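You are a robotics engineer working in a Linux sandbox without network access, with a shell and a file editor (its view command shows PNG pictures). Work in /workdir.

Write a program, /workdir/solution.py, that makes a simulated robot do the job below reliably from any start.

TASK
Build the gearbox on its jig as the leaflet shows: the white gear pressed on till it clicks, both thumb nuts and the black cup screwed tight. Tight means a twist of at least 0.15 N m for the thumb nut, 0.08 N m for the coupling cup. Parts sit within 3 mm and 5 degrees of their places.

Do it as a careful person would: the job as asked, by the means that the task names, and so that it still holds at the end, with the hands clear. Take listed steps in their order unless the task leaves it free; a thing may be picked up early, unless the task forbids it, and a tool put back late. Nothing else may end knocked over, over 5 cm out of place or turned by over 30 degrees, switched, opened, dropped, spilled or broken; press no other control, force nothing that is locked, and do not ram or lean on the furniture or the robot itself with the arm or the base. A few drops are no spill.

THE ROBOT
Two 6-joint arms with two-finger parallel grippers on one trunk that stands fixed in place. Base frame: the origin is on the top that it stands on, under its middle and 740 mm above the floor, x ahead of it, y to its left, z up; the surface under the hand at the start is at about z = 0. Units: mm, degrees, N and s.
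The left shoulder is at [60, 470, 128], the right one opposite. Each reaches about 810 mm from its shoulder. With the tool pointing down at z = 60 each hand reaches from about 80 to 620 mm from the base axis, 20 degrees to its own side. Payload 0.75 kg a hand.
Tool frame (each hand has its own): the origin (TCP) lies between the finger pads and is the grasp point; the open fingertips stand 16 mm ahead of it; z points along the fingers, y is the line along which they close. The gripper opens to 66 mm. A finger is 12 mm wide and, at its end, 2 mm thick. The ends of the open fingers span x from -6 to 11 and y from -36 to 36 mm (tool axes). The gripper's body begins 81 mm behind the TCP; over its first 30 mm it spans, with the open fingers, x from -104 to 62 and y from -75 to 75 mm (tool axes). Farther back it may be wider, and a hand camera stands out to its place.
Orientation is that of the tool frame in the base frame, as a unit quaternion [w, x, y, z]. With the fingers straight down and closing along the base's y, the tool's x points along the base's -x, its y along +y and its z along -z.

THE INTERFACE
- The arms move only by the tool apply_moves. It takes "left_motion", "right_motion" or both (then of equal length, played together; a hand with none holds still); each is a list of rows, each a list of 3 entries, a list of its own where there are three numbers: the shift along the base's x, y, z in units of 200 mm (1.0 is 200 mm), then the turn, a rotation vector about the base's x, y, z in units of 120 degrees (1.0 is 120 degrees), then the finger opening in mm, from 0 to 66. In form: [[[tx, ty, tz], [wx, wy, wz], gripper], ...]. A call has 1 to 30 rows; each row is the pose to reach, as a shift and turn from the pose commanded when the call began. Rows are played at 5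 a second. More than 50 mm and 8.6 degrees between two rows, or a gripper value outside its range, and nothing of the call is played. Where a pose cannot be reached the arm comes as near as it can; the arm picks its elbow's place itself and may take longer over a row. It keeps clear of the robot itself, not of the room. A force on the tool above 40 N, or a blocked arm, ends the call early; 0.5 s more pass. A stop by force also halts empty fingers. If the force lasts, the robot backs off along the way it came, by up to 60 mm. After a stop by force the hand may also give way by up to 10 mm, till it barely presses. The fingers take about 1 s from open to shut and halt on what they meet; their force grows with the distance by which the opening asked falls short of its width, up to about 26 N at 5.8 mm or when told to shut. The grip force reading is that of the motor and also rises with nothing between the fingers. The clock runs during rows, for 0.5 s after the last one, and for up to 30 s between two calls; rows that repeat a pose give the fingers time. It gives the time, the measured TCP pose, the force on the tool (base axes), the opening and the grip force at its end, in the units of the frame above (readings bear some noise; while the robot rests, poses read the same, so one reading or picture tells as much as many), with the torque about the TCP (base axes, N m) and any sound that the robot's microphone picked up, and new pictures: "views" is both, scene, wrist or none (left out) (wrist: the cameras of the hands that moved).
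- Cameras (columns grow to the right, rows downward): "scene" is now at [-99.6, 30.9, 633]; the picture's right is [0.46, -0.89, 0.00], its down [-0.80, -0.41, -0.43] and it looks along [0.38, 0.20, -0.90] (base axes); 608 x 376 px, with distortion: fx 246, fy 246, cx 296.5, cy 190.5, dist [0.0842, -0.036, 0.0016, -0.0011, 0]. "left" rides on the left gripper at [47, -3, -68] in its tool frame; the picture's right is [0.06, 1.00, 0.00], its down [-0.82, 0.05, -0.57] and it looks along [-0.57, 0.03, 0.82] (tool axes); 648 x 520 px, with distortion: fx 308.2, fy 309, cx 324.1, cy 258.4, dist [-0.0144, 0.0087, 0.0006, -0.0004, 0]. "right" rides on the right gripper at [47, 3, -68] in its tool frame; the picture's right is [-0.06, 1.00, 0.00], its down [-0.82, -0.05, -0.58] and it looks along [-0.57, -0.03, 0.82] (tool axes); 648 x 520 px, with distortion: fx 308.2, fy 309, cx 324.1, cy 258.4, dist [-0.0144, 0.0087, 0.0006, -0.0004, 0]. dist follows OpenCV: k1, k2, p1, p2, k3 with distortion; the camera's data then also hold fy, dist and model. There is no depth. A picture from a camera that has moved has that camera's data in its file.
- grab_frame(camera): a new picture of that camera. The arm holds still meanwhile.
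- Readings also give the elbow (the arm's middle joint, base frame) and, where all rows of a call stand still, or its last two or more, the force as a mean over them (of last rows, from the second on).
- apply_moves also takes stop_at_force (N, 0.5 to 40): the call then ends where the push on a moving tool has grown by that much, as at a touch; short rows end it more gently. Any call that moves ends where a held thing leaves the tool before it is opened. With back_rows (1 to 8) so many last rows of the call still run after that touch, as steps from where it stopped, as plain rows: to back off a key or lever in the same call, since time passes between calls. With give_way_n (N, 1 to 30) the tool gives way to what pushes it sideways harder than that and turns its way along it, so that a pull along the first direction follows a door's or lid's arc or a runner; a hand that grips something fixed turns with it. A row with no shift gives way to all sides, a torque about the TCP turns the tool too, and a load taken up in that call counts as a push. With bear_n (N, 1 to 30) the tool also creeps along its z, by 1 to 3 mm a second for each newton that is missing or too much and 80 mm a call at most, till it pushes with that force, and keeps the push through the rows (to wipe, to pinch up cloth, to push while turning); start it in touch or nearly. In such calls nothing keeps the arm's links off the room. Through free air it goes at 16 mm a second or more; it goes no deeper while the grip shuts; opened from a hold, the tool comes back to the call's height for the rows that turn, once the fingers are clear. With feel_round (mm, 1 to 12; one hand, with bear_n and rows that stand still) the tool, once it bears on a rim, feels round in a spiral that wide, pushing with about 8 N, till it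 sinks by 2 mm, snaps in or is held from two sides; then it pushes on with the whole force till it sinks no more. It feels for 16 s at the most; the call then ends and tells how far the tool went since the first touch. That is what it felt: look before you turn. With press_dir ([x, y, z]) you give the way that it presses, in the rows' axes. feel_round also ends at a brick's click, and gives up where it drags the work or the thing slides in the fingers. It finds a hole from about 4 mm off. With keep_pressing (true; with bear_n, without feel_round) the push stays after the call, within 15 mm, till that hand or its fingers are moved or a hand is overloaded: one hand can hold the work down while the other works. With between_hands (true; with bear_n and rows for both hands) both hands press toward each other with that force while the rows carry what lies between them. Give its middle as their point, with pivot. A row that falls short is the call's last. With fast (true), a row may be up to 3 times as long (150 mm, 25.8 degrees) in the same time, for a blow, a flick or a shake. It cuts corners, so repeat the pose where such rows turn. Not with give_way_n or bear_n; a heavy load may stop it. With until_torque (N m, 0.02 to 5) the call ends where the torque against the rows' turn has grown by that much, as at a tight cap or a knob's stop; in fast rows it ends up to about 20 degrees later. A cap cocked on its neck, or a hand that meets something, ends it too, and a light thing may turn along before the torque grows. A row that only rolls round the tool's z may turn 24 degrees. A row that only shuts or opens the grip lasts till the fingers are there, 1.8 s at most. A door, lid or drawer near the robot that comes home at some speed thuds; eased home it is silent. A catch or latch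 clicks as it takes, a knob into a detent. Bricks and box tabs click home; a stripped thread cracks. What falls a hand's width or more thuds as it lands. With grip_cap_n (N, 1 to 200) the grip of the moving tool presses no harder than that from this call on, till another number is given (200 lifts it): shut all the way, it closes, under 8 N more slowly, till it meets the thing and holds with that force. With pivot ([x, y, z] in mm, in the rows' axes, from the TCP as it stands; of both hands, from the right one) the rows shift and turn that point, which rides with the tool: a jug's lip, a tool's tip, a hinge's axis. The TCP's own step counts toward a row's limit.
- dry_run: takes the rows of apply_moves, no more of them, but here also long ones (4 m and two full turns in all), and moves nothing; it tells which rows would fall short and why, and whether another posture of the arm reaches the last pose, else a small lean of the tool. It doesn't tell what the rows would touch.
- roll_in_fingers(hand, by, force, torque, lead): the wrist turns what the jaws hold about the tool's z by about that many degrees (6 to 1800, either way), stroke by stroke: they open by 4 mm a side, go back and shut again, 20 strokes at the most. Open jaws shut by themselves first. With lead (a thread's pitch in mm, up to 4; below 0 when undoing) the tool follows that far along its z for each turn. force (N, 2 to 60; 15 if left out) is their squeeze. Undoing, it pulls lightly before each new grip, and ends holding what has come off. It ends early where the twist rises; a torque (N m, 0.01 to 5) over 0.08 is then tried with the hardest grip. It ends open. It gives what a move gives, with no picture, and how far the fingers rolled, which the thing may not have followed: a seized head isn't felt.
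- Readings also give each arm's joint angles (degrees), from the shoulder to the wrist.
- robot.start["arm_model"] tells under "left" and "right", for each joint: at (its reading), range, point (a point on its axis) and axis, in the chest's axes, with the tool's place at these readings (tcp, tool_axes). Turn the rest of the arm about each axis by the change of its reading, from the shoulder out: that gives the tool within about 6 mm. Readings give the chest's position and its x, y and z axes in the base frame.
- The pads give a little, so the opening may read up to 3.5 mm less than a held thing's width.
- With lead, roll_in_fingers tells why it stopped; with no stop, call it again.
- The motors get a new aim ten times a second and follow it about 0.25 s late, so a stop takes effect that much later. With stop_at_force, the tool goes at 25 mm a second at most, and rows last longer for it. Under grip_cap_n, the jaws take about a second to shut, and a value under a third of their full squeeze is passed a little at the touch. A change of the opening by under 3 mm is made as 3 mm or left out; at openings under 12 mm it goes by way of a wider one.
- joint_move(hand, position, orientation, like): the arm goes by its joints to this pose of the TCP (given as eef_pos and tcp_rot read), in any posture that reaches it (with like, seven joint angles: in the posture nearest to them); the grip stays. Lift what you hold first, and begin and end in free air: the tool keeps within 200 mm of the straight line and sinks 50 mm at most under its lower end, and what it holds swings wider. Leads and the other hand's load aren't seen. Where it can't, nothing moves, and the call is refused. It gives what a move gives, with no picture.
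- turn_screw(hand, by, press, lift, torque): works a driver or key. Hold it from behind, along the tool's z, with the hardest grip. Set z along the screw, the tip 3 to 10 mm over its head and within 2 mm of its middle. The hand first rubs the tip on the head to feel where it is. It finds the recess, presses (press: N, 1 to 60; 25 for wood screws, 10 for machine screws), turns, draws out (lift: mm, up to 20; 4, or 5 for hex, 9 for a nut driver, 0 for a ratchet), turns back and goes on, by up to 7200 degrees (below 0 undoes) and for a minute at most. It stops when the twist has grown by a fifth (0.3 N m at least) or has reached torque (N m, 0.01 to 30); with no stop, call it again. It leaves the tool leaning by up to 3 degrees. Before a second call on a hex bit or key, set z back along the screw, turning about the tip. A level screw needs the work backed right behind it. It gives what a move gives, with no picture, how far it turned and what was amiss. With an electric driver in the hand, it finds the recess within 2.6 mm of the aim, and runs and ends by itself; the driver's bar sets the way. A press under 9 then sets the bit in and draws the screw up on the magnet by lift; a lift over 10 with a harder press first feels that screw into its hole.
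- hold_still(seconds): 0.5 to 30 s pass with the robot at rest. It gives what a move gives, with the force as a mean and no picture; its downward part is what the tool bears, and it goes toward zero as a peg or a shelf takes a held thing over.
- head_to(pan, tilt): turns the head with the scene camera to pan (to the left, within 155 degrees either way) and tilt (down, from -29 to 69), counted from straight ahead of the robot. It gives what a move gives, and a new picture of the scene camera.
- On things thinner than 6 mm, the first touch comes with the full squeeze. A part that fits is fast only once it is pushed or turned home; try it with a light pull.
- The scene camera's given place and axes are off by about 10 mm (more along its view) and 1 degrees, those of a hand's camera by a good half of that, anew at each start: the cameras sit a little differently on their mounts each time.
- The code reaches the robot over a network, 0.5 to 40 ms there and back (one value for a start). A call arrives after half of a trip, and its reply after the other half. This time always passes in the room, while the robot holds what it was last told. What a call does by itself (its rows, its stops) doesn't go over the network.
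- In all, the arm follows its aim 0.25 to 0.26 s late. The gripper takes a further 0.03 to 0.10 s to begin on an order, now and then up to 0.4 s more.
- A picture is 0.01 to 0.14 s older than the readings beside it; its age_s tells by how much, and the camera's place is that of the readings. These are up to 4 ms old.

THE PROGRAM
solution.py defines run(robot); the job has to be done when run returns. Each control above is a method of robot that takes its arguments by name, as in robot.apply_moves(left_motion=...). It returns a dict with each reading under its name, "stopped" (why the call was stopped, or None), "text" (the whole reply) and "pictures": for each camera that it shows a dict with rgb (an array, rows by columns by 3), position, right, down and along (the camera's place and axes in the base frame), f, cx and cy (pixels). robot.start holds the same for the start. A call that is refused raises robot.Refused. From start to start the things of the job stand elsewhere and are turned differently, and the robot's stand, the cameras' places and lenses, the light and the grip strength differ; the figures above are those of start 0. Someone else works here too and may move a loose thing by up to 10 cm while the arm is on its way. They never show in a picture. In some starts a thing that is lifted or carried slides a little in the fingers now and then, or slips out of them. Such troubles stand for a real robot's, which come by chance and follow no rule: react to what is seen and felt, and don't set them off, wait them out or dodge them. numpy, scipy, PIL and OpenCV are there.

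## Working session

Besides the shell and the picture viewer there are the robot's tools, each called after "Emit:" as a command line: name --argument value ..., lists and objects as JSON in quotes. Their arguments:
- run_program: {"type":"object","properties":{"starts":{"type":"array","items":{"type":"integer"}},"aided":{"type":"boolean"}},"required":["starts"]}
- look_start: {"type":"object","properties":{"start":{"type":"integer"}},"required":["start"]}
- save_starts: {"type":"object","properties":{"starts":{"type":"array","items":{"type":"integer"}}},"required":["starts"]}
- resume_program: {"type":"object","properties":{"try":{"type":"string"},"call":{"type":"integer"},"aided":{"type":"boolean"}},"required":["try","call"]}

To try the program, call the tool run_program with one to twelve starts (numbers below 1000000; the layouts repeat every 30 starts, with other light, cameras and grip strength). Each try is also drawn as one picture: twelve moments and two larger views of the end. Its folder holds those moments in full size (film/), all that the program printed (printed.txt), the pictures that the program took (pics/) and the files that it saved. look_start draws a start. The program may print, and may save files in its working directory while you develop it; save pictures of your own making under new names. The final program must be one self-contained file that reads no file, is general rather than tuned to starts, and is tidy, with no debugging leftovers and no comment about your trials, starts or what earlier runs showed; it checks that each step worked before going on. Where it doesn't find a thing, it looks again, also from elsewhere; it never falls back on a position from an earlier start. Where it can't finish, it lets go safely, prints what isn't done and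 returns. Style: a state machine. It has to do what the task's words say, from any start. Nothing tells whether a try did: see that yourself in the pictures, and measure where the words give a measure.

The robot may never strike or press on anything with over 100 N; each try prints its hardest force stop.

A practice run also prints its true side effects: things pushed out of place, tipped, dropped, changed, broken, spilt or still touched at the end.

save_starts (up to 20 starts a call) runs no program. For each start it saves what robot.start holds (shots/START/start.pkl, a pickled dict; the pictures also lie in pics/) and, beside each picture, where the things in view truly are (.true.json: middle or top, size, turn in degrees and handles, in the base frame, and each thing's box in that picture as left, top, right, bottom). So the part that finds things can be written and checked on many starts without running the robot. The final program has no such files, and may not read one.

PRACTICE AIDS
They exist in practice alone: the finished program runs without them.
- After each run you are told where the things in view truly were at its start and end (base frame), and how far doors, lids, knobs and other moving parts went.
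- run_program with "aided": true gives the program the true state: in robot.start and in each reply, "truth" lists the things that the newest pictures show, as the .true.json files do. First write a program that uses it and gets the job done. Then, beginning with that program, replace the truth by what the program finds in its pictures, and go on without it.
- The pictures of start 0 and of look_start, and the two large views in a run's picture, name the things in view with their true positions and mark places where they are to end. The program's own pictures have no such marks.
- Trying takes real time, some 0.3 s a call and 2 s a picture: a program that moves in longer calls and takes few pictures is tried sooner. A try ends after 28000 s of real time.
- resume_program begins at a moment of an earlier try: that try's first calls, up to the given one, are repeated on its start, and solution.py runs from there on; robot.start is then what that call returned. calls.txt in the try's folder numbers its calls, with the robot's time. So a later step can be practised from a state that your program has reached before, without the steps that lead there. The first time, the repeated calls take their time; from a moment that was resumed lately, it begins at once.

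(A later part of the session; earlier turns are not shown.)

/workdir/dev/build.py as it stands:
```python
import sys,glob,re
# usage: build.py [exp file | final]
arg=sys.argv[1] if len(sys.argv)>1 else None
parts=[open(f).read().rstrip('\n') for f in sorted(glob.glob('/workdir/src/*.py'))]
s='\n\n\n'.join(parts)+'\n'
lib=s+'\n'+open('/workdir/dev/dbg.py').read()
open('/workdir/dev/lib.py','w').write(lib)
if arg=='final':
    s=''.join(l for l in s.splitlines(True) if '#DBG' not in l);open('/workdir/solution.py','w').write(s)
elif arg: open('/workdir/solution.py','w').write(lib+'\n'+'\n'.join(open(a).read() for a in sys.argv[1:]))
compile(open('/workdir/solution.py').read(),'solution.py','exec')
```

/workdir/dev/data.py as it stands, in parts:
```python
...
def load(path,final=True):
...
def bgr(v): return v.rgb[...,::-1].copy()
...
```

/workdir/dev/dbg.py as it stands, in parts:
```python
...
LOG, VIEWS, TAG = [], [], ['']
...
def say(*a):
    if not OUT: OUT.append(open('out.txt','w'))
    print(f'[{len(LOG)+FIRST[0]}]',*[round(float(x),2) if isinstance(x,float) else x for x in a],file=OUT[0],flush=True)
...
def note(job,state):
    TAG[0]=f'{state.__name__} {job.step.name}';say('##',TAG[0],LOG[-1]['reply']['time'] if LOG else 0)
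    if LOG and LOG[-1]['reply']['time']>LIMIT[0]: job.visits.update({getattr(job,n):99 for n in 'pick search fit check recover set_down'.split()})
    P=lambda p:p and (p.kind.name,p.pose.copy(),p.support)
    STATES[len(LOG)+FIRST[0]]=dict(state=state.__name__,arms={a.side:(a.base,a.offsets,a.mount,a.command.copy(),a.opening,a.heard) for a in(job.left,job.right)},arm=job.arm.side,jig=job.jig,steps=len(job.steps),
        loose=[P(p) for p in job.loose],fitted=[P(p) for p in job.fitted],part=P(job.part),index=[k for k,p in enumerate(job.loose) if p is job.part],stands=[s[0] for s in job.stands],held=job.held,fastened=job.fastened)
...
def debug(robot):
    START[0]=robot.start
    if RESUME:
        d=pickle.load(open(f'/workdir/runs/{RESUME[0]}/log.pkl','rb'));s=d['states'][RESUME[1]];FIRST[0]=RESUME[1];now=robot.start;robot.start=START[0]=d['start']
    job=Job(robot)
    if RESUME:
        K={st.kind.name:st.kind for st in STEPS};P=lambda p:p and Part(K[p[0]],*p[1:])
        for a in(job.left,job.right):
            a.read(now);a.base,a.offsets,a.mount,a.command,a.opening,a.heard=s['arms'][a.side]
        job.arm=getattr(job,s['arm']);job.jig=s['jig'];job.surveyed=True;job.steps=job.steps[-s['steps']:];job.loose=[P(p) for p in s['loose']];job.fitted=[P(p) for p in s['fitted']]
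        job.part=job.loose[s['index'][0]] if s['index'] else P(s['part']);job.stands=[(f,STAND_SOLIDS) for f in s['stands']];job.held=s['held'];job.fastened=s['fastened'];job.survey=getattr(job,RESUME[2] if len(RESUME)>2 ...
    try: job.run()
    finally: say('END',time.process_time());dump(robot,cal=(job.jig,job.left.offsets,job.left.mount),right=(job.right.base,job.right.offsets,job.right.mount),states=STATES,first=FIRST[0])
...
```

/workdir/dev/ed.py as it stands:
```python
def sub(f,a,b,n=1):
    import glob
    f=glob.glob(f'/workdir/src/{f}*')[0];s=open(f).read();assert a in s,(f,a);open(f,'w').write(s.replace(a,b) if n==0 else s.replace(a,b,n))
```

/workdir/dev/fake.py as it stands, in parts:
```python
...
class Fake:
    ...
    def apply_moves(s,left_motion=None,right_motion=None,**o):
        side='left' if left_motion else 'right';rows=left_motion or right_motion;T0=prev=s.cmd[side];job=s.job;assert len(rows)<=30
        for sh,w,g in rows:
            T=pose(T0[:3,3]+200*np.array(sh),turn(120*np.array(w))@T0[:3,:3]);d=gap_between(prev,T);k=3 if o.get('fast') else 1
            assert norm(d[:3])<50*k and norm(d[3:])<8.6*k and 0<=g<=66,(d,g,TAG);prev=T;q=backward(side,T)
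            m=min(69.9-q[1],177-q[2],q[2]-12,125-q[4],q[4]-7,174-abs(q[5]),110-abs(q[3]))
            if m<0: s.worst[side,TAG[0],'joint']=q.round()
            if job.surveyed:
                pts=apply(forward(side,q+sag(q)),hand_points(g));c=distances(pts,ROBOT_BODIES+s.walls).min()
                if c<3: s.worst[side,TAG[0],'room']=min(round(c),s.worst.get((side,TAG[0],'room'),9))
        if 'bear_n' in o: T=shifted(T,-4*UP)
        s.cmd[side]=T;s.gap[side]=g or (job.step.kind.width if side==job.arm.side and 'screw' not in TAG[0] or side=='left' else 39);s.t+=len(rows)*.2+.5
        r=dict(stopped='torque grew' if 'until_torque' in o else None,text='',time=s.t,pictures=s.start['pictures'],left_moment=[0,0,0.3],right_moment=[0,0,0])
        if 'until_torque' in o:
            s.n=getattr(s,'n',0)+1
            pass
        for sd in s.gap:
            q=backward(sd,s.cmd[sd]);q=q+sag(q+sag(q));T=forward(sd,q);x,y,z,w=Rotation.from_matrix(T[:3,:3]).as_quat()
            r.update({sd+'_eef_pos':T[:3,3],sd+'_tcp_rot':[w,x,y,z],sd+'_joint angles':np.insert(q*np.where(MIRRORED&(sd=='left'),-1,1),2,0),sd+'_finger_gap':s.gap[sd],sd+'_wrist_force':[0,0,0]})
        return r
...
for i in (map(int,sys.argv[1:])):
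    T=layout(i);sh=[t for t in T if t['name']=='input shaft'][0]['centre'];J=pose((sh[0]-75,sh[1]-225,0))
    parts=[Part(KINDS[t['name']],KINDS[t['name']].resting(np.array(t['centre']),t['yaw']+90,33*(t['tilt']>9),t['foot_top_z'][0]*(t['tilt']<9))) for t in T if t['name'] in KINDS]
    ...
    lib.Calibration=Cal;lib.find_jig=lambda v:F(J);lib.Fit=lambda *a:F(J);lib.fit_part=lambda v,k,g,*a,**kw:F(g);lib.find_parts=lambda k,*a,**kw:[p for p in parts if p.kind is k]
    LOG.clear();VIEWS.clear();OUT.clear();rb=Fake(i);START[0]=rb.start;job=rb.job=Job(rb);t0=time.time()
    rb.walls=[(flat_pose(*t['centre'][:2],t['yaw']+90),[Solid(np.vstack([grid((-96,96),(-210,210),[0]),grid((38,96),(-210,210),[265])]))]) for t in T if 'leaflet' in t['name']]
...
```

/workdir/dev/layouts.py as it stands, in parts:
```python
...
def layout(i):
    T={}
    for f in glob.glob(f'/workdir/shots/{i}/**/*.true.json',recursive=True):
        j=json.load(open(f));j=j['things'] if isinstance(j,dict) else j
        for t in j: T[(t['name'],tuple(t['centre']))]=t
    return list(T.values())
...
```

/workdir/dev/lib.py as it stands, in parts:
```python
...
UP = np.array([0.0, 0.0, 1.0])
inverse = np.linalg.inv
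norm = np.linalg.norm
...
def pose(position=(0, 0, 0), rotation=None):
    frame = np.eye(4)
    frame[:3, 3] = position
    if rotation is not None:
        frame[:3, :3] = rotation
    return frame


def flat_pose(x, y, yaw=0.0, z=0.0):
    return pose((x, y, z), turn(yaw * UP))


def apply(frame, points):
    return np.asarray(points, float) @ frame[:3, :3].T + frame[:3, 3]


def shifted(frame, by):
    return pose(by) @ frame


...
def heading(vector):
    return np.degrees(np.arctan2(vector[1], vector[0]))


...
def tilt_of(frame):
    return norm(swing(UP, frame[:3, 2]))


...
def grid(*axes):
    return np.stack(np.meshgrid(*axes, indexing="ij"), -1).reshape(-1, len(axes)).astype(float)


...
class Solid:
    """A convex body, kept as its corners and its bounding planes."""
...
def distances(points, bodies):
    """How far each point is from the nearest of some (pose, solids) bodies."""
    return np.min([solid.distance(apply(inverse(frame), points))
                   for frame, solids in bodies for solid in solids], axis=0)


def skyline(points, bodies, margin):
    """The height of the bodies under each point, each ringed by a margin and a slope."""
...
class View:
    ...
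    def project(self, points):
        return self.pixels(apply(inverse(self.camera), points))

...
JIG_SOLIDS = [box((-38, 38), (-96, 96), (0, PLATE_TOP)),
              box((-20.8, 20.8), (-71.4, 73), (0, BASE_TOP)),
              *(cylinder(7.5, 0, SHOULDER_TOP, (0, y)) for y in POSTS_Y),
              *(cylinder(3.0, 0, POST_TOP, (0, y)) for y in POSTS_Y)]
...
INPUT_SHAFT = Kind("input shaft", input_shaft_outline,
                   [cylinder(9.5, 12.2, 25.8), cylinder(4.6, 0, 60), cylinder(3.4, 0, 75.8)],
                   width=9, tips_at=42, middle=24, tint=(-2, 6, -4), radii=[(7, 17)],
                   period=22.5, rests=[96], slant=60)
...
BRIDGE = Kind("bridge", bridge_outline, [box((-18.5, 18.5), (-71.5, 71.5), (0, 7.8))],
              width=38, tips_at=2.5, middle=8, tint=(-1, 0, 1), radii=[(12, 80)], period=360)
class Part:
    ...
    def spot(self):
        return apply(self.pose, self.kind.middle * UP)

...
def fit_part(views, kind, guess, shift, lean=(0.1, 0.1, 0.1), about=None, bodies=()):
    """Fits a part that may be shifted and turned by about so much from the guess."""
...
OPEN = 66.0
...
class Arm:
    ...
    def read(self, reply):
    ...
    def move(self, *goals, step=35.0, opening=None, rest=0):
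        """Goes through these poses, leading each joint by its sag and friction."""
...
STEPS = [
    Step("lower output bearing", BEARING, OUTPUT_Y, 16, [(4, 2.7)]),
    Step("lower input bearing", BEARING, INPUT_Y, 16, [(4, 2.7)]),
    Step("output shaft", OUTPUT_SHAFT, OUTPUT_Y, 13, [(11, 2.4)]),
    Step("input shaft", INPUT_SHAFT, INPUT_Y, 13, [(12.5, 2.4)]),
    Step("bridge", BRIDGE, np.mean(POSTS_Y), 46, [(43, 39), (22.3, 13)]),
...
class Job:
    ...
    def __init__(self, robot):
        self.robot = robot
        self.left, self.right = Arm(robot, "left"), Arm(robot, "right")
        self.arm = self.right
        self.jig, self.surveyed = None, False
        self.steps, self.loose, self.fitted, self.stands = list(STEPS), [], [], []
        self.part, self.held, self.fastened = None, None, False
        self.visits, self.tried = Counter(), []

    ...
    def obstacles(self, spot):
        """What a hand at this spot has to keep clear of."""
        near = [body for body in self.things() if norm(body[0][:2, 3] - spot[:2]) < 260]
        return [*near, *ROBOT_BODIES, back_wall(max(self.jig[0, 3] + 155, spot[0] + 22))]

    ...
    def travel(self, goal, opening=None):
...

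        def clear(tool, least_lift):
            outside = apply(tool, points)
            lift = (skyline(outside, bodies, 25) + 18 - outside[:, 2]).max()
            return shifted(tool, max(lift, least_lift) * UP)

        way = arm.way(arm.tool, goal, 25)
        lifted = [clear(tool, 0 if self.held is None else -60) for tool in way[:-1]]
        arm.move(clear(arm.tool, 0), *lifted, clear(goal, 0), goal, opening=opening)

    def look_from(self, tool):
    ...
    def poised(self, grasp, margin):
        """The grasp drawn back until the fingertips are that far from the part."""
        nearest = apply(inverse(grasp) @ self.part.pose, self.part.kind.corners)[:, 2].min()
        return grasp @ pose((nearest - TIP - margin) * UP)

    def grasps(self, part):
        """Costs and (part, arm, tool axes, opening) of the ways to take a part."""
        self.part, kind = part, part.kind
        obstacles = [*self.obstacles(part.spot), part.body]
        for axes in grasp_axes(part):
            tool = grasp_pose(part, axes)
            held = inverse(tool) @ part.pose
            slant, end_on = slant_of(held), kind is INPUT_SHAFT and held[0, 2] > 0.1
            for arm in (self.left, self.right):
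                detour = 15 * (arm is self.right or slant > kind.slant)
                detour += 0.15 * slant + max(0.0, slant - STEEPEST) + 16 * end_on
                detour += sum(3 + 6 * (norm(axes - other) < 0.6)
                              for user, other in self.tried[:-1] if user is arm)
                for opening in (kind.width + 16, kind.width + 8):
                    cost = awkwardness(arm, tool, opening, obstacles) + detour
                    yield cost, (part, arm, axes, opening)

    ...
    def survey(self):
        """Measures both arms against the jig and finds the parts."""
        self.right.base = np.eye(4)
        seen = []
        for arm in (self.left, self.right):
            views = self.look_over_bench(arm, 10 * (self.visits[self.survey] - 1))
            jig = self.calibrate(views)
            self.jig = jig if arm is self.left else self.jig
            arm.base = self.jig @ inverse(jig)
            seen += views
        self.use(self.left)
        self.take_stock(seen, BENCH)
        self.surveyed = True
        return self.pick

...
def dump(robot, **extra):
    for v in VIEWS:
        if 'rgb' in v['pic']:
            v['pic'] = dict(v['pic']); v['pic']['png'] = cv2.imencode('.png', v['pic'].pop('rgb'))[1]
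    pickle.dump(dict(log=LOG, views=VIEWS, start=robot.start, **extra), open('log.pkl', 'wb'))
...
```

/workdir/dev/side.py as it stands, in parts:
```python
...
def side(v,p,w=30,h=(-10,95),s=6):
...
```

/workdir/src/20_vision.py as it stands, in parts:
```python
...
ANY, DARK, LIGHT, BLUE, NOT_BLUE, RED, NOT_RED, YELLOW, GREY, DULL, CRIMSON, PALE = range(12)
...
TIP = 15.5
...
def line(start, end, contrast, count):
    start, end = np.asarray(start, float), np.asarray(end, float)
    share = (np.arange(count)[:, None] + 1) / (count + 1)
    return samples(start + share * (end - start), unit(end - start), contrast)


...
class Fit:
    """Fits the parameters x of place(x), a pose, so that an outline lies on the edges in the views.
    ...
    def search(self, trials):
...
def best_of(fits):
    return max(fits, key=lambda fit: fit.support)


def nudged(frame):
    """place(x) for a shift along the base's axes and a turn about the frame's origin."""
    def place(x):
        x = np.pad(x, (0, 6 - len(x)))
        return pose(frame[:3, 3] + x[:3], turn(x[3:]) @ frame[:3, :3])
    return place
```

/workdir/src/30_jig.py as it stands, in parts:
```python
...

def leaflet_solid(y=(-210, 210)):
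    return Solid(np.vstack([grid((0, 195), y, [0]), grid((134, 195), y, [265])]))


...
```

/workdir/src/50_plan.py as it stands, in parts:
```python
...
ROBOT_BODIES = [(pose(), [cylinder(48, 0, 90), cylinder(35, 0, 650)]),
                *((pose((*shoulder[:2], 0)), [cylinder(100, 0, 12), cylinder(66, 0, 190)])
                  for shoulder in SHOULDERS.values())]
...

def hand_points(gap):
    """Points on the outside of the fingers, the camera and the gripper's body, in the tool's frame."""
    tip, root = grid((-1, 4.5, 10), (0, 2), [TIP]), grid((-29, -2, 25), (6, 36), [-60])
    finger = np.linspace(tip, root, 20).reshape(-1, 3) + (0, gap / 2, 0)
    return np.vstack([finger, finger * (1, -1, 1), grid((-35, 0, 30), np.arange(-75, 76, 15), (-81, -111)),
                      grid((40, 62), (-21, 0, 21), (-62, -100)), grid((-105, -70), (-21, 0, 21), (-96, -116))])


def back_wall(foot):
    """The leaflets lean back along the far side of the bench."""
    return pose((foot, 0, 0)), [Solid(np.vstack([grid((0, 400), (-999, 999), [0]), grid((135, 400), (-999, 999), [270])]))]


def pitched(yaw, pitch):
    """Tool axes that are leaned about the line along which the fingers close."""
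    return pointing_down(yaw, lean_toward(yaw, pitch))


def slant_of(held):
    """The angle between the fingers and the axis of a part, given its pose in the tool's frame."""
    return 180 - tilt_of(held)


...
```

```bash
cd /workdir && export OMP_NUM_THREADS=1 && python - <<'E'
import sys,re;sys.path.insert(0,'dev')
from ed import sub
s=open('src/50_plan.py').read()
a=s.index('def hand_points');b=s.index('def pitched')
s=s[:a]+'''def hand_points(gap):
    """Points on the fingers, then on the gripper's body, camera and wrist, in the tool's frame."""
    tip, root = grid((-1, 4.5, 10), (0, 2), [TIP]), grid((-29, -2, 25), (6, 36), [-60])
    finger = np.linspace(tip, root, 20).reshape(-1, 3) + (0, gap / 2, 0)
    return np.vstack([finger, finger * (1, -1, 1),
                      grid((-35, 0, 30), np.arange(-75, 76, 15), (-81, -111)),
                      grid((40, 62), (-21, 0, 21), (-62, -100)),
                      grid((-105, -70), (-21, 0, 21), (-96, -116)),
                      grid((-30, 30), (-30, 30), (-150, -190, -230))])


def before_leaflets(tool, points, leaflets):
    """A tool pose, drawn back until these points of it are in front of the leaflets' planes."""
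    for frame, _ in leaflets:
        depth = (apply(inverse(frame) @ tool, points) @ (1, 0, -LEAFLET_SLOPE)).max()
        tool = shifted(tool, -max(0.0, depth + 15) * frame[:3, 0])
    return tool


'''+s[b:]
open('src/50_plan.py','w').write(s)
s=open('src/30_jig.py').read()
a=s.index('def leaflet_solid')
s=s[:a]+'''LEAFLET_SLOPE = 0.505


def leaflet_solid(y):
    return Solid(np.vstack([grid((0, 195), y, [0]), grid((LEAFLET_SLOPE * 265, 195), y, [265])]))


def leaflet_outline(eye):
    corners = [(LEAFLET_SLOPE * z, y, z) for y, z in ((210, 133), (210, 0), (-210, 0), (-210, 133))]
    return np.vstack([line(a, b, PALE, count)
                      for a, b, count in zip(corners, corners[1:], (15, 30, 15))])


def find_leaflets(views, jig):
    """The leaflet behind the jig as it is seen, and the room for the others on either side."""
    trials = grid(np.arange(-20, 21, 2.5), np.arange(-25, 26, 2.5), [0], [0], [0], np.arange(-7, 8))
    views = [view for view in views if view.tool[2, 3] > 235]
    fit = max((Fit(views, leaflet_outline, nudged(jig @ flat_pose(x, y)),
                   (40, 40, 2, 0.3, 0.3, 8), (8, 6, 4, 3), trials)
               for x in (130, 175) for y in range(-100, 101, 50)), key=lambda fit: fit.evidence)
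    others = jig @ flat_pose(160, 0), [leaflet_solid((-999, -440)), leaflet_solid((400, 999))]
    say(" leaflet", (inverse(jig) @ fit.pose)[:3, 3], heading((inverse(jig) @ fit.pose)[:3, 0]), fit.support)  #DBG
    if fit.support < 0.35:
        return [(jig @ flat_pose(150, 0), [leaflet_solid((-250, 250))]), others]
    return [(fit.pose @ flat_pose(-4, 0), [leaflet_solid((-214, 214))]), others]
'''
open('src/30_jig.py','w').write(s)
sub('60','''        self.jig, self.surveyed = None, False
''','''        self.jig, self.leaflets, self.surveyed = None, [], False
''')
sub('60',"[*near, *ROBOT_BODIES, back_wall(max(self.jig[0, 3] + 155, spot[0] + 22))]","[*near, *ROBOT_BODIES, *self.leaflets]")
sub('60','''        def clear(tool, least_lift):
            outside = apply(tool, points)
            lift = (skyline(outside, bodies, 25) + 18 - outside[:, 2]).max()
            return shifted(tool, max(lift, least_lift) * UP)

        way = arm.way(arm.tool, goal, 25)
        lifted = [clear(tool, 0 if self.held is None else -60) for tool in way[:-1]]
        arm.move(clear(arm.tool, 0), *lifted, clear(goal, 0), goal, opening=opening)
''','''        def clear(tool, sink=0):
            outside = apply(tool, points)
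            lift = (skyline(outside, bodies, 25) + 18 - outside[:, 2]).max()
            return shifted(tool, max(lift, -sink) * UP)

        def in_front(tool):
            return before_leaflets(tool, points, self.leaflets)

        start, end = clear(arm.tool), clear(goal)
        middle = [in_front(clear(tool, 0 if self.held is None else 60))
                  for tool in arm.way(in_front(start), in_front(end), 25)]
        way = [*arm.way(start, in_front(start), 25), *middle, *arm.way(in_front(end), end, 25)]
        arm.move(start, *map(clear, way), goal, opening=opening)
''')
sub('60','''            self.jig = jig if arm is self.left else self.jig
''','''            if arm is self.left:
                self.jig, self.leaflets = jig, find_leaflets(views, jig)
''')
sub('60','''            slant, end_on = slant_of(held), kind is INPUT_SHAFT and held[0, 2] > 0.1
''','''            slant, end_on = slant_of(held), kind is INPUT_SHAFT and held[0, 2] > 0.1
            if distances(apply(self.poised(tool, 25), hand_points(OPEN)), self.leaflets).min() < 3:
                continue
''')
s=open('dev/dbg.py').read()
s=s.replace("jig=job.jig,steps","jig=job.jig,leaflets=[(f,[s.corners for s in S]) for f,S in job.leaflets],steps")
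s=s.replace("job.jig=s['jig'];","job.jig=s['jig'];job.leaflets=[(f,[Solid(c) for c in C]) for f,C in s['leaflets']] if 'leaflets' in s else [(job.jig@flat_pose(180,0),[leaflet_solid((-214,214))])];")
open('dev/dbg.py','w').write(s)
s=open('dev/fake.py').read()
s=s.replace("            if job.surveyed:\n","            if 1:\n")
s=s.replace("    LOG.clear();VIEWS","    LF=[t for t in T if t['name']=='gearbox leaflet'][0];lib.find_leaflets=lambda v,j:[(flat_pose(*LF['centre'][:2],LF['yaw']+90)@pose((-100,0,0)),[leaflet_solid((-214,214))]),(J@flat_pose(160,0),[leaflet_solid((-999,-440)),leaflet_solid((400,999))])]\n    LOG.clear();VIEWS")
open('dev/fake.py','w').write(s)
E
python dev/build.py; (python dev/fake.py 11 25 0 1 2 3 4 5 6 7 8 9 10 12 13 > /tmp/a.txt 2>&1 &  python dev/fake.py 27 14 15 16 17 18 19 20 21 22 23 24 26 28 29 > /tmp/b.txt 2>&1; wait); cat /tmp/a.txt /tmp/b.txt | cut -c1-330
```

```text
Traceback (most recent call last):
  File "/workdir/dev/fake.py", line 41, in <module>
    LF=[t for t in T if t['name']=='gearbox leaflet'][0];lib.find_leaflets=lambda v,j:[(flat_pose(*LF['centre'][:2],LF['yaw']+90)@pose((-100,0,0)),[leaflet_solid((-214,214))]),(J@flat_pose(160,0),[leaflet_solid((-999,-440)),leaflet_solid((400,999))])]
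       ~~~~~~~~~~~~~~~~~~~~~~~~~~~~~~~~~~~~~~~~~~~~~~^^^
IndexError: list index out of range
Traceback (most recent call last):
  File "/workdir/dev/fake.py", line 41, in <module>
    LF=[t for t in T if t['name']=='gearbox leaflet'][0];lib.find_leaflets=lambda v,j:[(flat_pose(*LF['centre'][:2],LF['yaw']+90)@pose((-100,0,0)),[leaflet_solid((-214,214))]),(J@flat_pose(160,0),[leaflet_solid((-999,-440)),leaflet_solid((400,999))])]
       ~~~~~~~~~~~~~~~~~~~~~~~~~~~~~~~~~~~~~~~~~~~~~~^^^
IndexError: list index out of range
```

```bash
cd /workdir && export OMP_NUM_THREADS=1 && cat dev/layouts.py | head -20; python - <<'E'
import sys,glob,pickle,re,json;sys.path.insert(0,'dev')
from layouts import *
L={}
for i in range(30):
    for t in layout(i):
        if 'leaflet' in t['name']: L.setdefault(i,{})[t['name']]=t
for f in sorted(glob.glob('runs/0[23]*_start*/log.pkl'))[::-1]:
    i=int(re.search(r'start(\d+)',f)[1])%30
    if len(L.get(i,{}))>=3 or L.get(i,{}).get('done'): continue
    d=pickle.load(open(f,'rb'))
    for v in d['views']:
        if v['tag'].startswith('survey'):
            for t in v['truth'] or []:
                if 'leaflet' in t['name']: L.setdefault(i,{}).setdefault(t['name'],t);L[i]['done']=1
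for i in L: L[i].pop('done',None)
json.dump(L,open('dev/leaflets.json','w'))
for i in range(30): print(i,[(k[:5],*[int(x) for x in t['centre'][:2]],round(t['yaw'])) for k,t in L.get(i,{}).items()],end='; ')
E
```

```text
import sys,json;sys.path.insert(0,'/workdir/dev')
from data import *
SH={'sealed bearing':'b','input shaft':'in','geared output shaft':'out','bearing bridge':'BR','gear spacer':'sp','thumb nut':'nut','drive gear':'gear','coupling cup':'cup'}
def layout(i):
    T={}
    for f in glob.glob(f'/workdir/shots/{i}/**/*.true.json',recursive=True):
        j=json.load(open(f));j=j['things'] if isinstance(j,dict) else j
        for t in j: T[(t['name'],tuple(t['centre']))]=t
    return list(T.values())
if __name__=='__main__':
  for i in range(30):
    T=[t for t in layout(i) if t['name'] in SH]
    s=[t for t in T if t['name']=='input shaft'][0]['centre']
    print(i,len(T),int(s[1]-225),[(SH[t['name']],int(t['centre'][0]),int(t['centre'][1]),int(r),int(norm(np.subtract(t['centre'][:2],(60,-470))))) for t in T for r in[norm(np.subtract(t['centre'][:2],(60,470)))] if r>585 or r<185])
0 [('car l', 626, -470, -90), ('gearb', 610, 262, -91)]; 1 [('car l', 626, -470, -90), ('gearb', 607, 185, -91)]; 2 [('gearb', 619, 120, -90)]; 3 [('car l', 626, -420, -90), ('gearb', 589, 301, -92)]; 4 [('car l', 626, -470, -90), ('gearb', 619, 220, -90)]; 5 [('car l', 626, -470, -90), ('gearb', 616, 288, -91)]; 6 [('car l', 626, -470, -90), ('gearb', 619, 220, -90)]; 7 [('car l', 626, -470, -90), ('gearb', 602, 191, -94)]; 8 [('car l', 626, -470, -90), ('gearb', 609, 222, -88)]; 9 [('gearb', 619, 170, -90)]; 10 [('car l', 626, -470, -90), ('gearb', 559, 239, -95)]; 11 [('car l', 626, -470, -90), ('gearb', 619, 220, -90)]; 12 [('car l', 626, -470, -90), ('gearb', 619, 220, -90)]; 13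 [('gearb', 620, 137, -90)]; 14 [('car l', 626, -420, -90), ('gearb', 619, 270, -90)]; 15 [('car l', 626, -470, -90), ('gearb', 619, 220, -90)]; 16 [('car l', 626, -470, -90), ('gearb', 594, 192, -86)]; 17 [('car l', 626, -470, -90), ('gearb', 619, 175, -91)]; 18 [('car l', 626, -470, -90), ('gearb', 612, 193, -89)]; 19 [('car l', 626, -470, -90), ('gearb', 619, 220, -90)]; 20 [('gearb', 594, 261, -87)]; 21 [('gearb', 619, 155, -89)]; 22 [('gearb', 611, 252, -92), ('car l', 626, -470, -90)]; 23 [('car l', 626, -420, -90), ('gearb', 611, 301, -92)]; 24 [('car l', 576, -570, -90), ('gearb', 541, 160, -91)]; 25 [('car l', 626, -470, -90), ('gearb', 619, 220, -90)]; 26 [('gearb', 610, 148, -92)]; 27 [('car l', 626, -470, -90), ('gearb', 619, 220, -90)]; 28 [('car l', 626, -470, -90), ('gearb', 616, 217, -90)]; 29 [('gearb', 619, 170, -90)]; 
```

```bash
cd /workdir && export OMP_NUM_THREADS=1 && sed -i "s#    T=layout(i);sh=#    T=[t for t in layout(i) if 'leaflet' not in t['name']]+list(json.load(open('/workdir/dev/leaflets.json'))[str(i)].values());sh=#" dev/fake.py && (python dev/fake.py 11 25 0 1 2 3 4 5 6 7 8 9 10 12 13 > /tmp/a.txt 2>&1 &  python dev/fake.py 27 14 15 16 17 18 19 20 21 22 23 24 26 28 29 > /tmp/b.txt 2>&1; wait); cat /tmp/a.txt /tmp/b.txt | sed 's/lower /l/g;s/upper /u/g;s/ bearing/B/g;s/ thumb nut/N/g' | cut -c1-330
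```

```text
11 421 760 46 ok ['secondN'] {}
25 438 796 33 ok ['bridge', 'secondN'] {}
0 399 711 26 ok [] {}
1 437 787 27 ok ['bridge', 'secondN'] {}
2 432 773 22 ok ['bridge', 'secondN'] {('right', 'screw black cup', 'joint'): array([ 55.,  31.,  93., 113.,  31.,  52.])}
3 423 767 24 ok ['black cup'] {('right', 'screw black cup', 'joint'): array([ 68.,  53.,  51.,  50.,   7., 128.])}
4 419 756 26 ok ['bridge'] {}
5 400 713 31 ok [] {}
6 416 745 22 ok ['secondN'] {}
7 419 753 26 ok ['bridge'] {}
8 419 758 24 ok ['secondN'] {}
9 475 873 32 ok ['bridge', 'secondN', 'white gear', 'black cup'] {}
10 399 710 20 ok [] {}
12 401 716 23 ok [] {}
13 473 869 35 ok ['bridge', 'uinputB', 'spacer', 'black cup'] {('right', 'screw black cup', 'joint'): array([ 55.,  31.,  93., 113.,  31.,  52.])}
27 419 759 30 ok ['bridge'] {}
14 405 732 30 ok [] {('right', 'screw black cup', 'joint'): array([ 68.,  53.,  51.,  50.,   7., 128.])}
15 439 800 27 ok ['bridge', 'spacer'] {}
16 440 804 23 ok ['bridge', 'black cup'] {}
17 400 714 23 ok [] {}
18 434 789 25 ok ['secondN', 'spacer'] {}
19 401 720 18 ok [] {}
20 419 753 27 ok ['secondN'] {}
21 437 797 35 ok ['bridge', 'spacer'] {}
22 421 760 24 ok ['bridge'] {}
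23 405 728 20 ok [] {('right', 'screw black cup', 'joint'): array([ 68.,  53.,  51.,  50.,   7., 128.])}
24 455 837 42 ok ['bridge', 'white gear', 'black cup'] {('right', 'screw black cup', 'joint'): array([ 58.,  24., 101., 111.,  32.,  53.])}
26 417 744 26 ok ['secondN'] {('right', 'screw black cup', 'joint'): array([ 55.,  31.,  93., 113.,  31.,  52.])}
28 401 717 29 ok [] {}
29 436 790 30 ok ['bridge', 'black cup'] {}
```

```bash
cd /workdir && export OMP_NUM_THREADS=1 && grep -hE " (reach|hold) " runs/032_start3/out.txt runs/032_start23/out.txt | cut -c1-150; grep -E "check.*bridge" runs/03[23]_*/out.txt | grep -v '##' | awk '{gsub("runs/","");gsub("_start","/");gsub("/out.txt","");sub(/bridge.*err/,"err");sub(/tilt.*/,"");print}' | tr -s ' ' | cut -c1-90 | paste - -; cat dev/sf.py
```

```text
[565]  reach [-0.34  0.3   0.45]
[567]  hold 8 [-1.24  0.81  0.44] [ 68.9   69.23  28.    21.7   14.61 155.61] 35.9
[624]  reach [-0.36  0.11  0.31]
[626]  hold 6 [-0.77  0.23  0.15] [ 67.69  69.4   27.15  23.76  15.52 158.77] 38.2
032/1:[207] check [-0.47 0.1 -0.17] 0.31 0.71 err [ 0.5 0.3 -2.3] 	032/11:[211] check [-0.84 -0.08 0.12] 0.73 0.61 err [ 0.2 0. -2. ] 
032/12:[279] check [-0.76 -0.29 0.15] 0.95 0.59 err [-0.7 -0.2 -1.9] 	032/15:[244] check [-0.32 0.34 0.21] 0.53 0.74 err [-0.3 0.5 -1.9] 
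032/16:[225] check [-0.32 0.23 -0.1 ] 0.91 0.71 err [-0.3 0.4 -2.2] 	032/17:[200] check [-0.12 -0.34 -0. ] 0.29 0.69 err [-0.1 -0.2 -2.1] 
032/18:[248] check [-0.47 -0.26 0.17] 0.4 0.66 err [-0.5 -0.1 -1.9] 	032/23:[198] check [-0.45 0.1 0.24] 0.55 0.74 err [-0.4 0.3 -1.9] 
032/28:[214] check [ 0.43 -0.18 0.1 ] 0.64 0.68 err [-0.5 -0. -2. ] 	032/3:[197] check [-0.74 -0.15 0.08] 0.33 0.7 err [ 0.3 -0. -2. ] 
032/4:[227] check [-0.6 -0.02 0.18] 0.44 0.63 err [-0.6 0.1 -1.9] 	032/6:[221] check [-0.32 0.39 0.18] 0.4 0.77 err [-0.3 0.6 -1.9] 
033/11:[198] check [-0.38 0.05 0.17] 1.3 0.63 err [-0.3 0.2 -1.9] 	033/12:[205] check [-0.24 -0.4 -0. ] 0.49 0.56 err [-0.2 -0.3 -2.1] 
033/16:[228] check [-0.18 0.22 -0.1 ] 0.75 0.67 err [-0.1 0.4 -2.2] 	033/18:[219] check [-0.41 -0.86 0.18] 0.58 0.66 err [-0.4 -0.7 -1.9] 
033/19:[197] check [-0.47 -0.54 0.03] 0.9 0.62 err [-0.4 -0.4 -2.1] 	033/20:[204] check [-0.36 -0.01 0.3 ] 0.57 0.72 err [-0.3 0.2 -1.8] 
033/22:[255] check [-0.12 -0.35 0.32] 0.12 0.73 err [-0.1 -0.2 -1.8] 	033/26:[205] check [-0.22 -0.17 0.15] 1.0 0.7 err [-0.2 -0. -2. ] 
033/27:[221] check [-0.28 0.23 0.22] 0.29 0.72 err [-0.3 0.4 -1.9] 	033/29:[220] check [-0.12 -0.23 0.22] 0.58 0.67 err [-0.1 -0.1 -1.9] 
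033/9:[214] check [-0.51 0.24 0.08] 0.59 0.72 err [ 0.5 0.4 -2. ] 	
import sys;sys.path.insert(0,'dev')
from data import *
import lib
# sf.py cols size pad run:call[,call..] ...   (call ending in n: no overlay)
cols,size,pad=map(int,sys.argv[1:4]);ims=[];lab=[];BYO={k.outline.__name__:k for k in KINDS.values()}
for a in sys.argv[4:]:
    run,calls=a.split(':');d=load(run if '_' in run else sorted(glob.glob(f'runs/*_start{run}'))[-1][5:])
    for c in calls.split(','):
        i=[k for k,v in enumerate(d['V']) if v.call+d.get('first',0)==int(c.rstrip('n'))][0];v=d['V'][i]
        if 'fits' in v.extra: n,Ps=v.extra['fits'][-1];P=Ps[-1]
        else: n,Ps=d['V'][i+1].extra['fits'][-1];P=Ps[0]
        k=BYO[n];o=k.outline(apply(inverse(P),v.camera[:3,3]));px=v.project(apply(P,k.corners));half=np.ptp(px,axis=0).max()/2+pad
        o=o[v.sees(apply(P,o[:,:3]),[(P,k.solids)])];print(a[:12],c,'axis',np.degrees(P[:2,2]))
        ims.append(draw(v,o[:0] if c.endswith('n') else o,P,half,size/2/half,c=(px.min(0)+px.max(0))/2)[:size,:size]);lab.append(run+':'+c)
mont(ims,cols,'v/a.png',lab)
```

```bash
cd /workdir && export OMP_NUM_THREADS=1 && cat > dev/t18.py <<'E'
# hits/misses of check fits: t18.py run call
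import sys;sys.path.insert(0,'dev')
from data import *
import lib
def check_views(run,name):
    d=load(run);out=[]
    for k,v in enumerate(d['V']):
        if v.tag=='check '+name and 'fits' in v.extra:
            n,Ps=v.extra['fits'][-1];vs=[d['V'][k-1],v]
            vs[0].correction=Ps[1]@inverse(Ps[0]);st=[s for c,s in d['states'].items() if c<v.call+d['first']][-1]
            K={s.kind.name:s.kind for s in STEPS};out.append((vs,Ps[1],[(d['jig'],JIG_SOLIDS)]+[(p[1],K[p[0]].solids) for p in st['fitted']]))
    return out
if __name__=='__main__':
  ims=[]
  for run in sys.argv[1:]:
    vs,P,B=check_views(run,'bridge')[0]
    for v in vs:
        f=fit_part([v],BRIDGE,P,(1,1,1),(1,1,.5),bodies=B);im=cv2.resize(bgr(v),None,fx=2,fy=2,interpolation=cv2.INTER_CUBIC);px=v.project(apply(f.pose,f.outline[:,:3]))*2+.5
        for q,h in zip(px,f.hits): cv2.circle(im,tuple(np.int32(q.round())),2,(0,255,0) if h else (0,0,255),-1)
        c=np.int32((px.min(0)+px.max(0))/2);im=cv2.getRectSubPix(im,(700,420),tuple(map(float,c)));ims.append(im);print(f.support)
  cv2.imwrite('v/a.png',np.vstack([np.hstack(ims[k:k+2]) for k in range(0,len(ims),2)]))
E
python dev/t18.py 033_start12 033_start19
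```

```text
0.6081871345029239
0.5945945945945946
0.6964285714285714
0.5654450261780105
```

View /workdir/v/a.png

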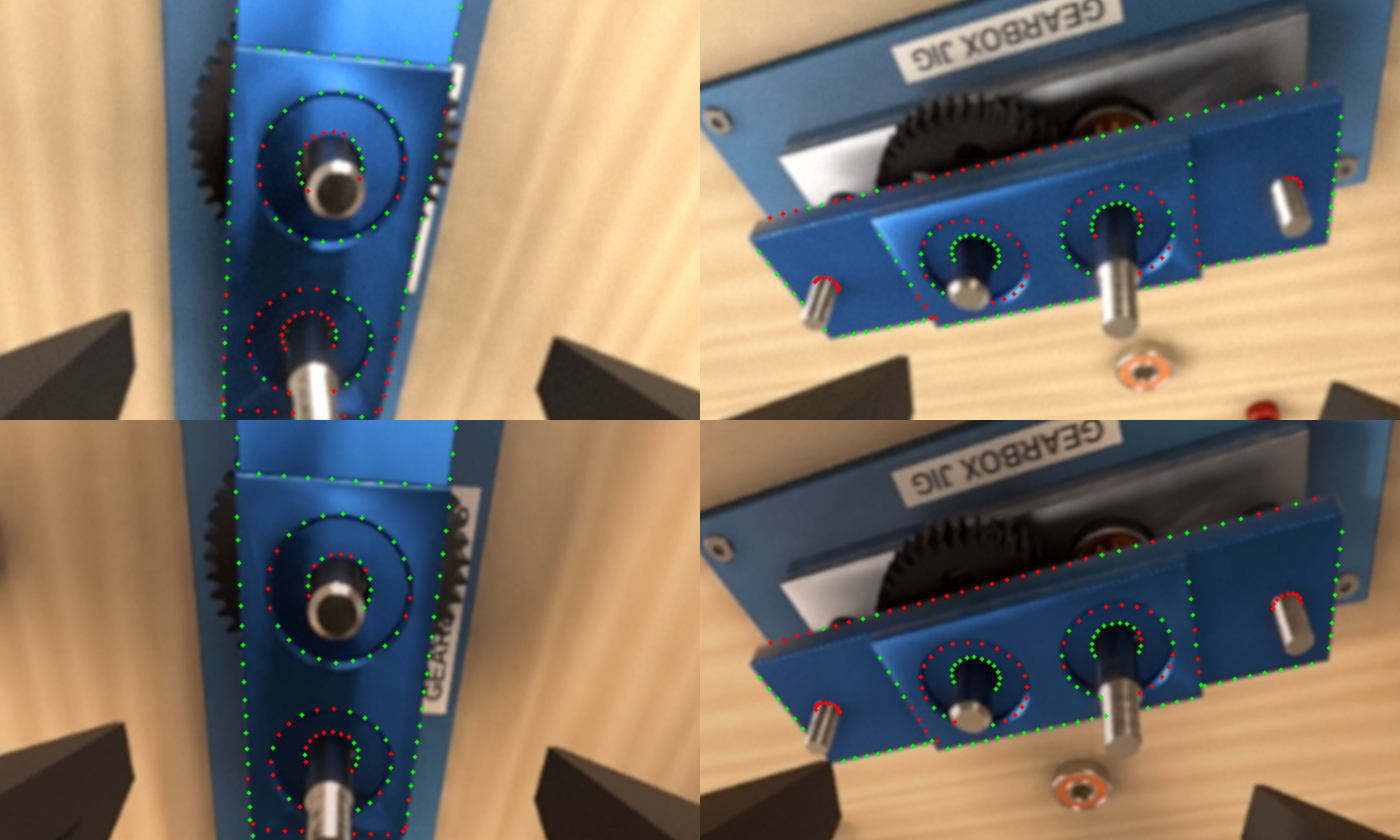

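```bash
cd /workdir && export OMP_NUM_THREADS=1 && cat > dev/t19.py <<'E'
# check support: present / absent
import sys;sys.path.insert(0,'dev')
from data import *
K={s.kind.name:s.kind for s in STEPS};R={}
for run in sys.argv[2:]:
    d=load(run);C={}
    for k,v in enumerate(d['V']):
        if v.tag.startswith('check ') and 'fits' in v.extra:
            st=[s for c,s in d['states'].items() if c<v.call+d['first']][-1]
            C.setdefault(v.tag[6:],[]).append(([d['V'][k-1],v],[(p[1],K[p[0]].solids) for p in st['fitted']]))
    def chk(vs,step,B):
        seat=d['jig']@step.seat
        f=best_of(fit_part(vs,step.kind,shifted(seat,l*UP),(2,2,3),(5,5,.5),bodies=[(d['jig'],JIG_SOLIDS)]+B) for l in np.arange(0,step.gates[0][0]+2,2.5))
        o=(f.pose-seat)[:3,3];return f.support,norm(o[:2]),o[2],tilt_of(f.pose)
    for i,step in enumerate(STEPS):
        for vs,B in C.get(step.name,[])[-1:]:
            me=(d['jig']@step.seat,step.kind.solids)
            for v in vs:
                f=Fit([v],jig_outline,nudged(d['jig']),np.array([0.7,0.7,0.4,0.15,0.15,0.2]),(3,2,1.5),None,JIG_SOLIDS,B+[me])
                if f.support>.45: v.correction=d['jig']@inverse(f.pose)
            R.setdefault((step.name,'there'),[]).append((run,*chk(vs,step,B)))
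            if i<11: R.setdefault((STEPS[i+1].name,'absent'),[]).append((run,*chk(vs,STEPS[i+1],B+[me])))
pickle.dump(R,open(sys.argv[1],'wb'))
E
(python dev/t19.py /tmp/c1.pkl $(ls runs | grep 033_) & python dev/t19.py /tmp/c2.pkl $(ls runs | grep 032_); wait); python - <<'E'
import pickle,numpy as np
np.set_printoptions(precision=2,suppress=True,linewidth=170)
A,B=[pickle.load(open(f'/tmp/c{k}.pkl','rb')) for k in(1,2)]
for k in A:
    a=np.array([x[1:] for x in A[k]+B[k]]);s=np.sort(a[:,0])
    print(k,len(a),s[:4],np.median(s).round(2),s[-3:],*(('aside',np.sort(a[:,1])[-2:],'high',np.sort(a[:,2])[[0,1,-2,-1]],'tilt',np.sort(a[:,3])[-2:]) if k[1]=='there' else ()))
E
```

```text
('lower output bearing', 'there') 24 [0.94 0.97 0.99 0.99] 1.0 [1. 1. 1.] aside [0.48 0.58] high [-0.59 -0.51 -0.07 -0.06] tilt [1.33 1.89]
('lower input bearing', 'absent') 24 [0.01 0.03 0.03 0.03] 0.04 [0.07 0.07 0.08]
('lower input bearing', 'there') 24 [0.99 0.99 0.99 0.99] 1.0 [1. 1. 1.] aside [0.48 0.58] high [-0.67 -0.48 -0.1  -0.09] tilt [1.59 1.82]
('output shaft', 'absent') 24 [0.12 0.12 0.13 0.13] 0.15 [0.19 0.2  0.21]
('output shaft', 'there') 24 [0.64 0.65 0.65 0.66] 0.75 [0.79 0.79 0.8 ] aside [0.6  0.67] high [-0.09 -0.08  0.48  0.58] tilt [0.68 0.78]
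('input shaft', 'absent') 24 [0.33 0.35 0.38 0.39] 0.42 [0.5  0.52 0.54]
('input shaft', 'there') 24 [0.65 0.67 0.73 0.74] 0.84 [0.89 0.89 0.9 ] aside [0.95 1.35] high [-0.32 -0.25  0.27  0.62] tilt [0.91 0.95]
('bridge', 'absent') 24 [0.23 0.23 0.23 0.23] 0.27 [0.32 0.33 0.34]
('bridge', 'there') 23 [0.56 0.59 0.62 0.62] 0.69 [0.74 0.75 0.77] aside [0.84 0.91] high [-0.15 -0.1   0.27  0.29] tilt [1.06 1.07]
('first thumb nut', 'absent') 23 [0.16 0.19 0.2  0.2 ] 0.22 [0.3  0.31 0.34]
('first thumb nut', 'there') 22 [0.75 0.79 0.81 0.83] 0.88 [0.9  0.9  0.91] aside [0.58 0.62] high [-3.09 -0.29  0.3   0.49] tilt [4.11 8.49]
('second thumb nut', 'absent') 22 [0.   0.12 0.12 0.15] 0.22 [0.36 0.38 0.45]
('second thumb nut', 'there') 21 [0.82 0.83 0.84 0.85] 0.88 [0.91 0.92 0.93] aside [1.09 1.2 ] high [0.   0.04 0.52 0.58] tilt [4.87 5.48]
('upper output bearing', 'absent') 21 [0.15 0.18 0.19 0.19] 0.23 [0.29 0.3  0.31]
('upper output bearing', 'there') 21 [0.9  0.91 0.91 0.92] 0.96 [0.96 0.97 0.97] aside [0.89 0.95] high [-0.84 -0.75  0.06  0.1 ] tilt [1.39 1.93]
('upper input bearing', 'absent') 21 [0.15 0.15 0.15 0.16] 0.19 [0.24 0.25 0.26]
('upper input bearing', 'there') 20 [0.95 0.95 0.97 0.98] 0.98 [0.99 0.99 0.99] aside [0.79 0.82] high [-0.59 -0.45 -0.05  0.14] tilt [1.67 2.26]
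('spacer', 'absent') 20 [0.33 0.33 0.34 0.35] 0.41 [0.46 0.46 0.48]
('spacer', 'there') 17 [0.62 0.62 0.63 0.67] 0.8 [0.86 0.87 0.89] aside [0.82 0.93] high [-0.2   0.04  1.12  1.15] tilt [5.78 5.87]
('white gear', 'absent') 17 [0.18 0.19 0.19 0.2 ] 0.24 [0.28 0.28 0.29]
('white gear', 'there') 17 [0.83 0.85 0.92 0.98] 0.98 [0.99 0.99 0.99] aside [0.74 0.93] high [0.14 0.16 0.42 0.56] tilt [0.67 1.13]
('black cup', 'absent') 17 [0.17 0.19 0.19 0.19] 0.22 [0.25 0.26 0.27]
('black cup', 'there') 17 [0.74 0.82 0.84 0.87] 0.91 [0.93 0.96 0.96] aside [0.91 1.3 ] high [0.13 0.13 0.51 0.55] tilt [0.87 1.53]
```

```bash
cd /workdir && export OMP_NUM_THREADS=1 && cat dev/tq.py; python dev/tq.py 033 18 26 | cut -c1-900
```

```text
import sys,re,glob,numpy as np
for r in sorted(glob.glob(f'runs/{sys.argv[1]}_*')):
    if len(sys.argv)>2 and r.split('start')[1] not in sys.argv[2:]: continue
    out='';near=False
    for l in open(r+'/out.txt'):
        m=re.search(r'## screw (...)',l)
        if m: out+=f'\n  {m[1]} h{h}';near=False
        m=re.search(r' check \[(.*?)\]',l)
        if m: h=round(float(m[1].split()[2]),1)
        m=re.search(r' (proof|tight) (True|False)?(.*)',l)
        if m: out+=f" {m[1][0].upper() if m[2]=='True' else m[1][0]}("+' '.join(x.split(':')[1] for x in m[3].split())+')';near=True
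        m=re.search(r'stroke (\S+) (\S+) \S+ \[(.*?)\] (\S+) \[.*?\] (\w+)',l)
        if m and (near or m[5]=='True'): p=np.array(m[3].split(),float);out+=f" {float(m[1]):.0f}{'*'*(m[5]=='True')}h{float(m[2]):.1f}o{np.hypot(*p[:2]):.0f}m{float(m[4])*100:.0f}"
        if 'SETBACK' in l and out and near: out+=' LEFT' if 'held thing' in l else ' BLOCK' if 'blocked' in l else ' FORCE' if 'force' in l else ''
        if 'advance' in l: near=False
    print(r[14:],out[2:])
18  fir h6.3 p(3 2 6 0) 238h0.7o1m-3 p(-1 2 0 3) 228*h0.0o2m-10 t(29 39) P(20 34 40)
  sec h5.7 p(11 8 11 -3) 238h0.1o1m7 p(-1 5 12 8) 238h-0.6o0m29 P(11 9 27 29) P(14 11 15 27 36)
  bla h5.7 p(10 7 6 11) 239h0.7o1m4 p(4 6 -2 8) LEFT
  bla h0.3 P(4 10 25 28) P(6 11 20 28)
26  fir h6.3 p(12 13 2 11) 242h0.8o0m5 p(6 4 2 -3) 190*h0.2o1m-12 t(27 30) P(26 33)
  sec h6.1 p(9 8 2 1) 240h0.5o1m8 p(6 8 1 10) 190*h-0.0o1m-14 t(19 29 39) P(30 28)
  bla h5.5 p(5 4 2 -1) 240h0.5o2m1 p(8 5 15 14) 241h-0.4o9m5 P(8 11 21 30) P(-0 6 22 41)
```

```bash
cd /workdir && export OMP_NUM_THREADS=1 && cat dev/t15.py | head -30
```

```text
import sys;sys.path.insert(0,'dev')
from data import *
def mk(v):
    arm=Arm.__new__(Arm);arm.side=v['side'];arm.base,arm.offsets,arm.mount=v['cal'];arm.gap=v['gap']
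    p=dict(v['pic']);p['rgb']=cv2.imdecode(p['png'],1);return View(arm,p,v['q'],v['gap'])
S=[(a,mk(v),c,t,z) for a,v,c,t,z in pickle.load(open('dev/nuts.pkl','rb'))]
for rb,rn,n,base in((3.15,6.45,48,0),(3.3,6.45,48,0),(3.3,6.55,48,0),(3.3,6.45,48,1)):
    def o(eye):
        neck = np.vstack([ring(rb, 0, ANY, 24), ring(rn, 0, ANY, n)])
        if base: b=ring(rn,4,ANY,24);neck=np.vstack([neck,b[near_half(b,eye)]])
        return np.vstack([drum(11.8, 4, 13, YELLOW, 48, eye), end_face(ring(3.15, 13, ANY, 24), neck, eye)])
    NUT.outline=o;NUT.solids=[cylinder(11.3, 4.2, 12.8), cylinder(6.1, 0, 12)];U=[];F=[]
    for r,v,c,tilt,z in S:
        if z>1 or 3<tilt<177: continue
        f=[fit_part([v],NUT,NUT.resting(c,0,t),(8,8,4),(.5,.5,.1)) for t in(0,180)]
        (F if tilt>90 else U).append([f[0].support,f[1].support,f[0].evidence,f[1].evidence])
    U=np.array(U);print(rb,rn,n,base,'upright',np.median(U,0),'min margin',(U[:,0]-U[:,1]).min().round(2),np.sort(U[:,2]-U[:,3])[:3],'flipped',np.round(F,2).tolist(),flush=True)
```

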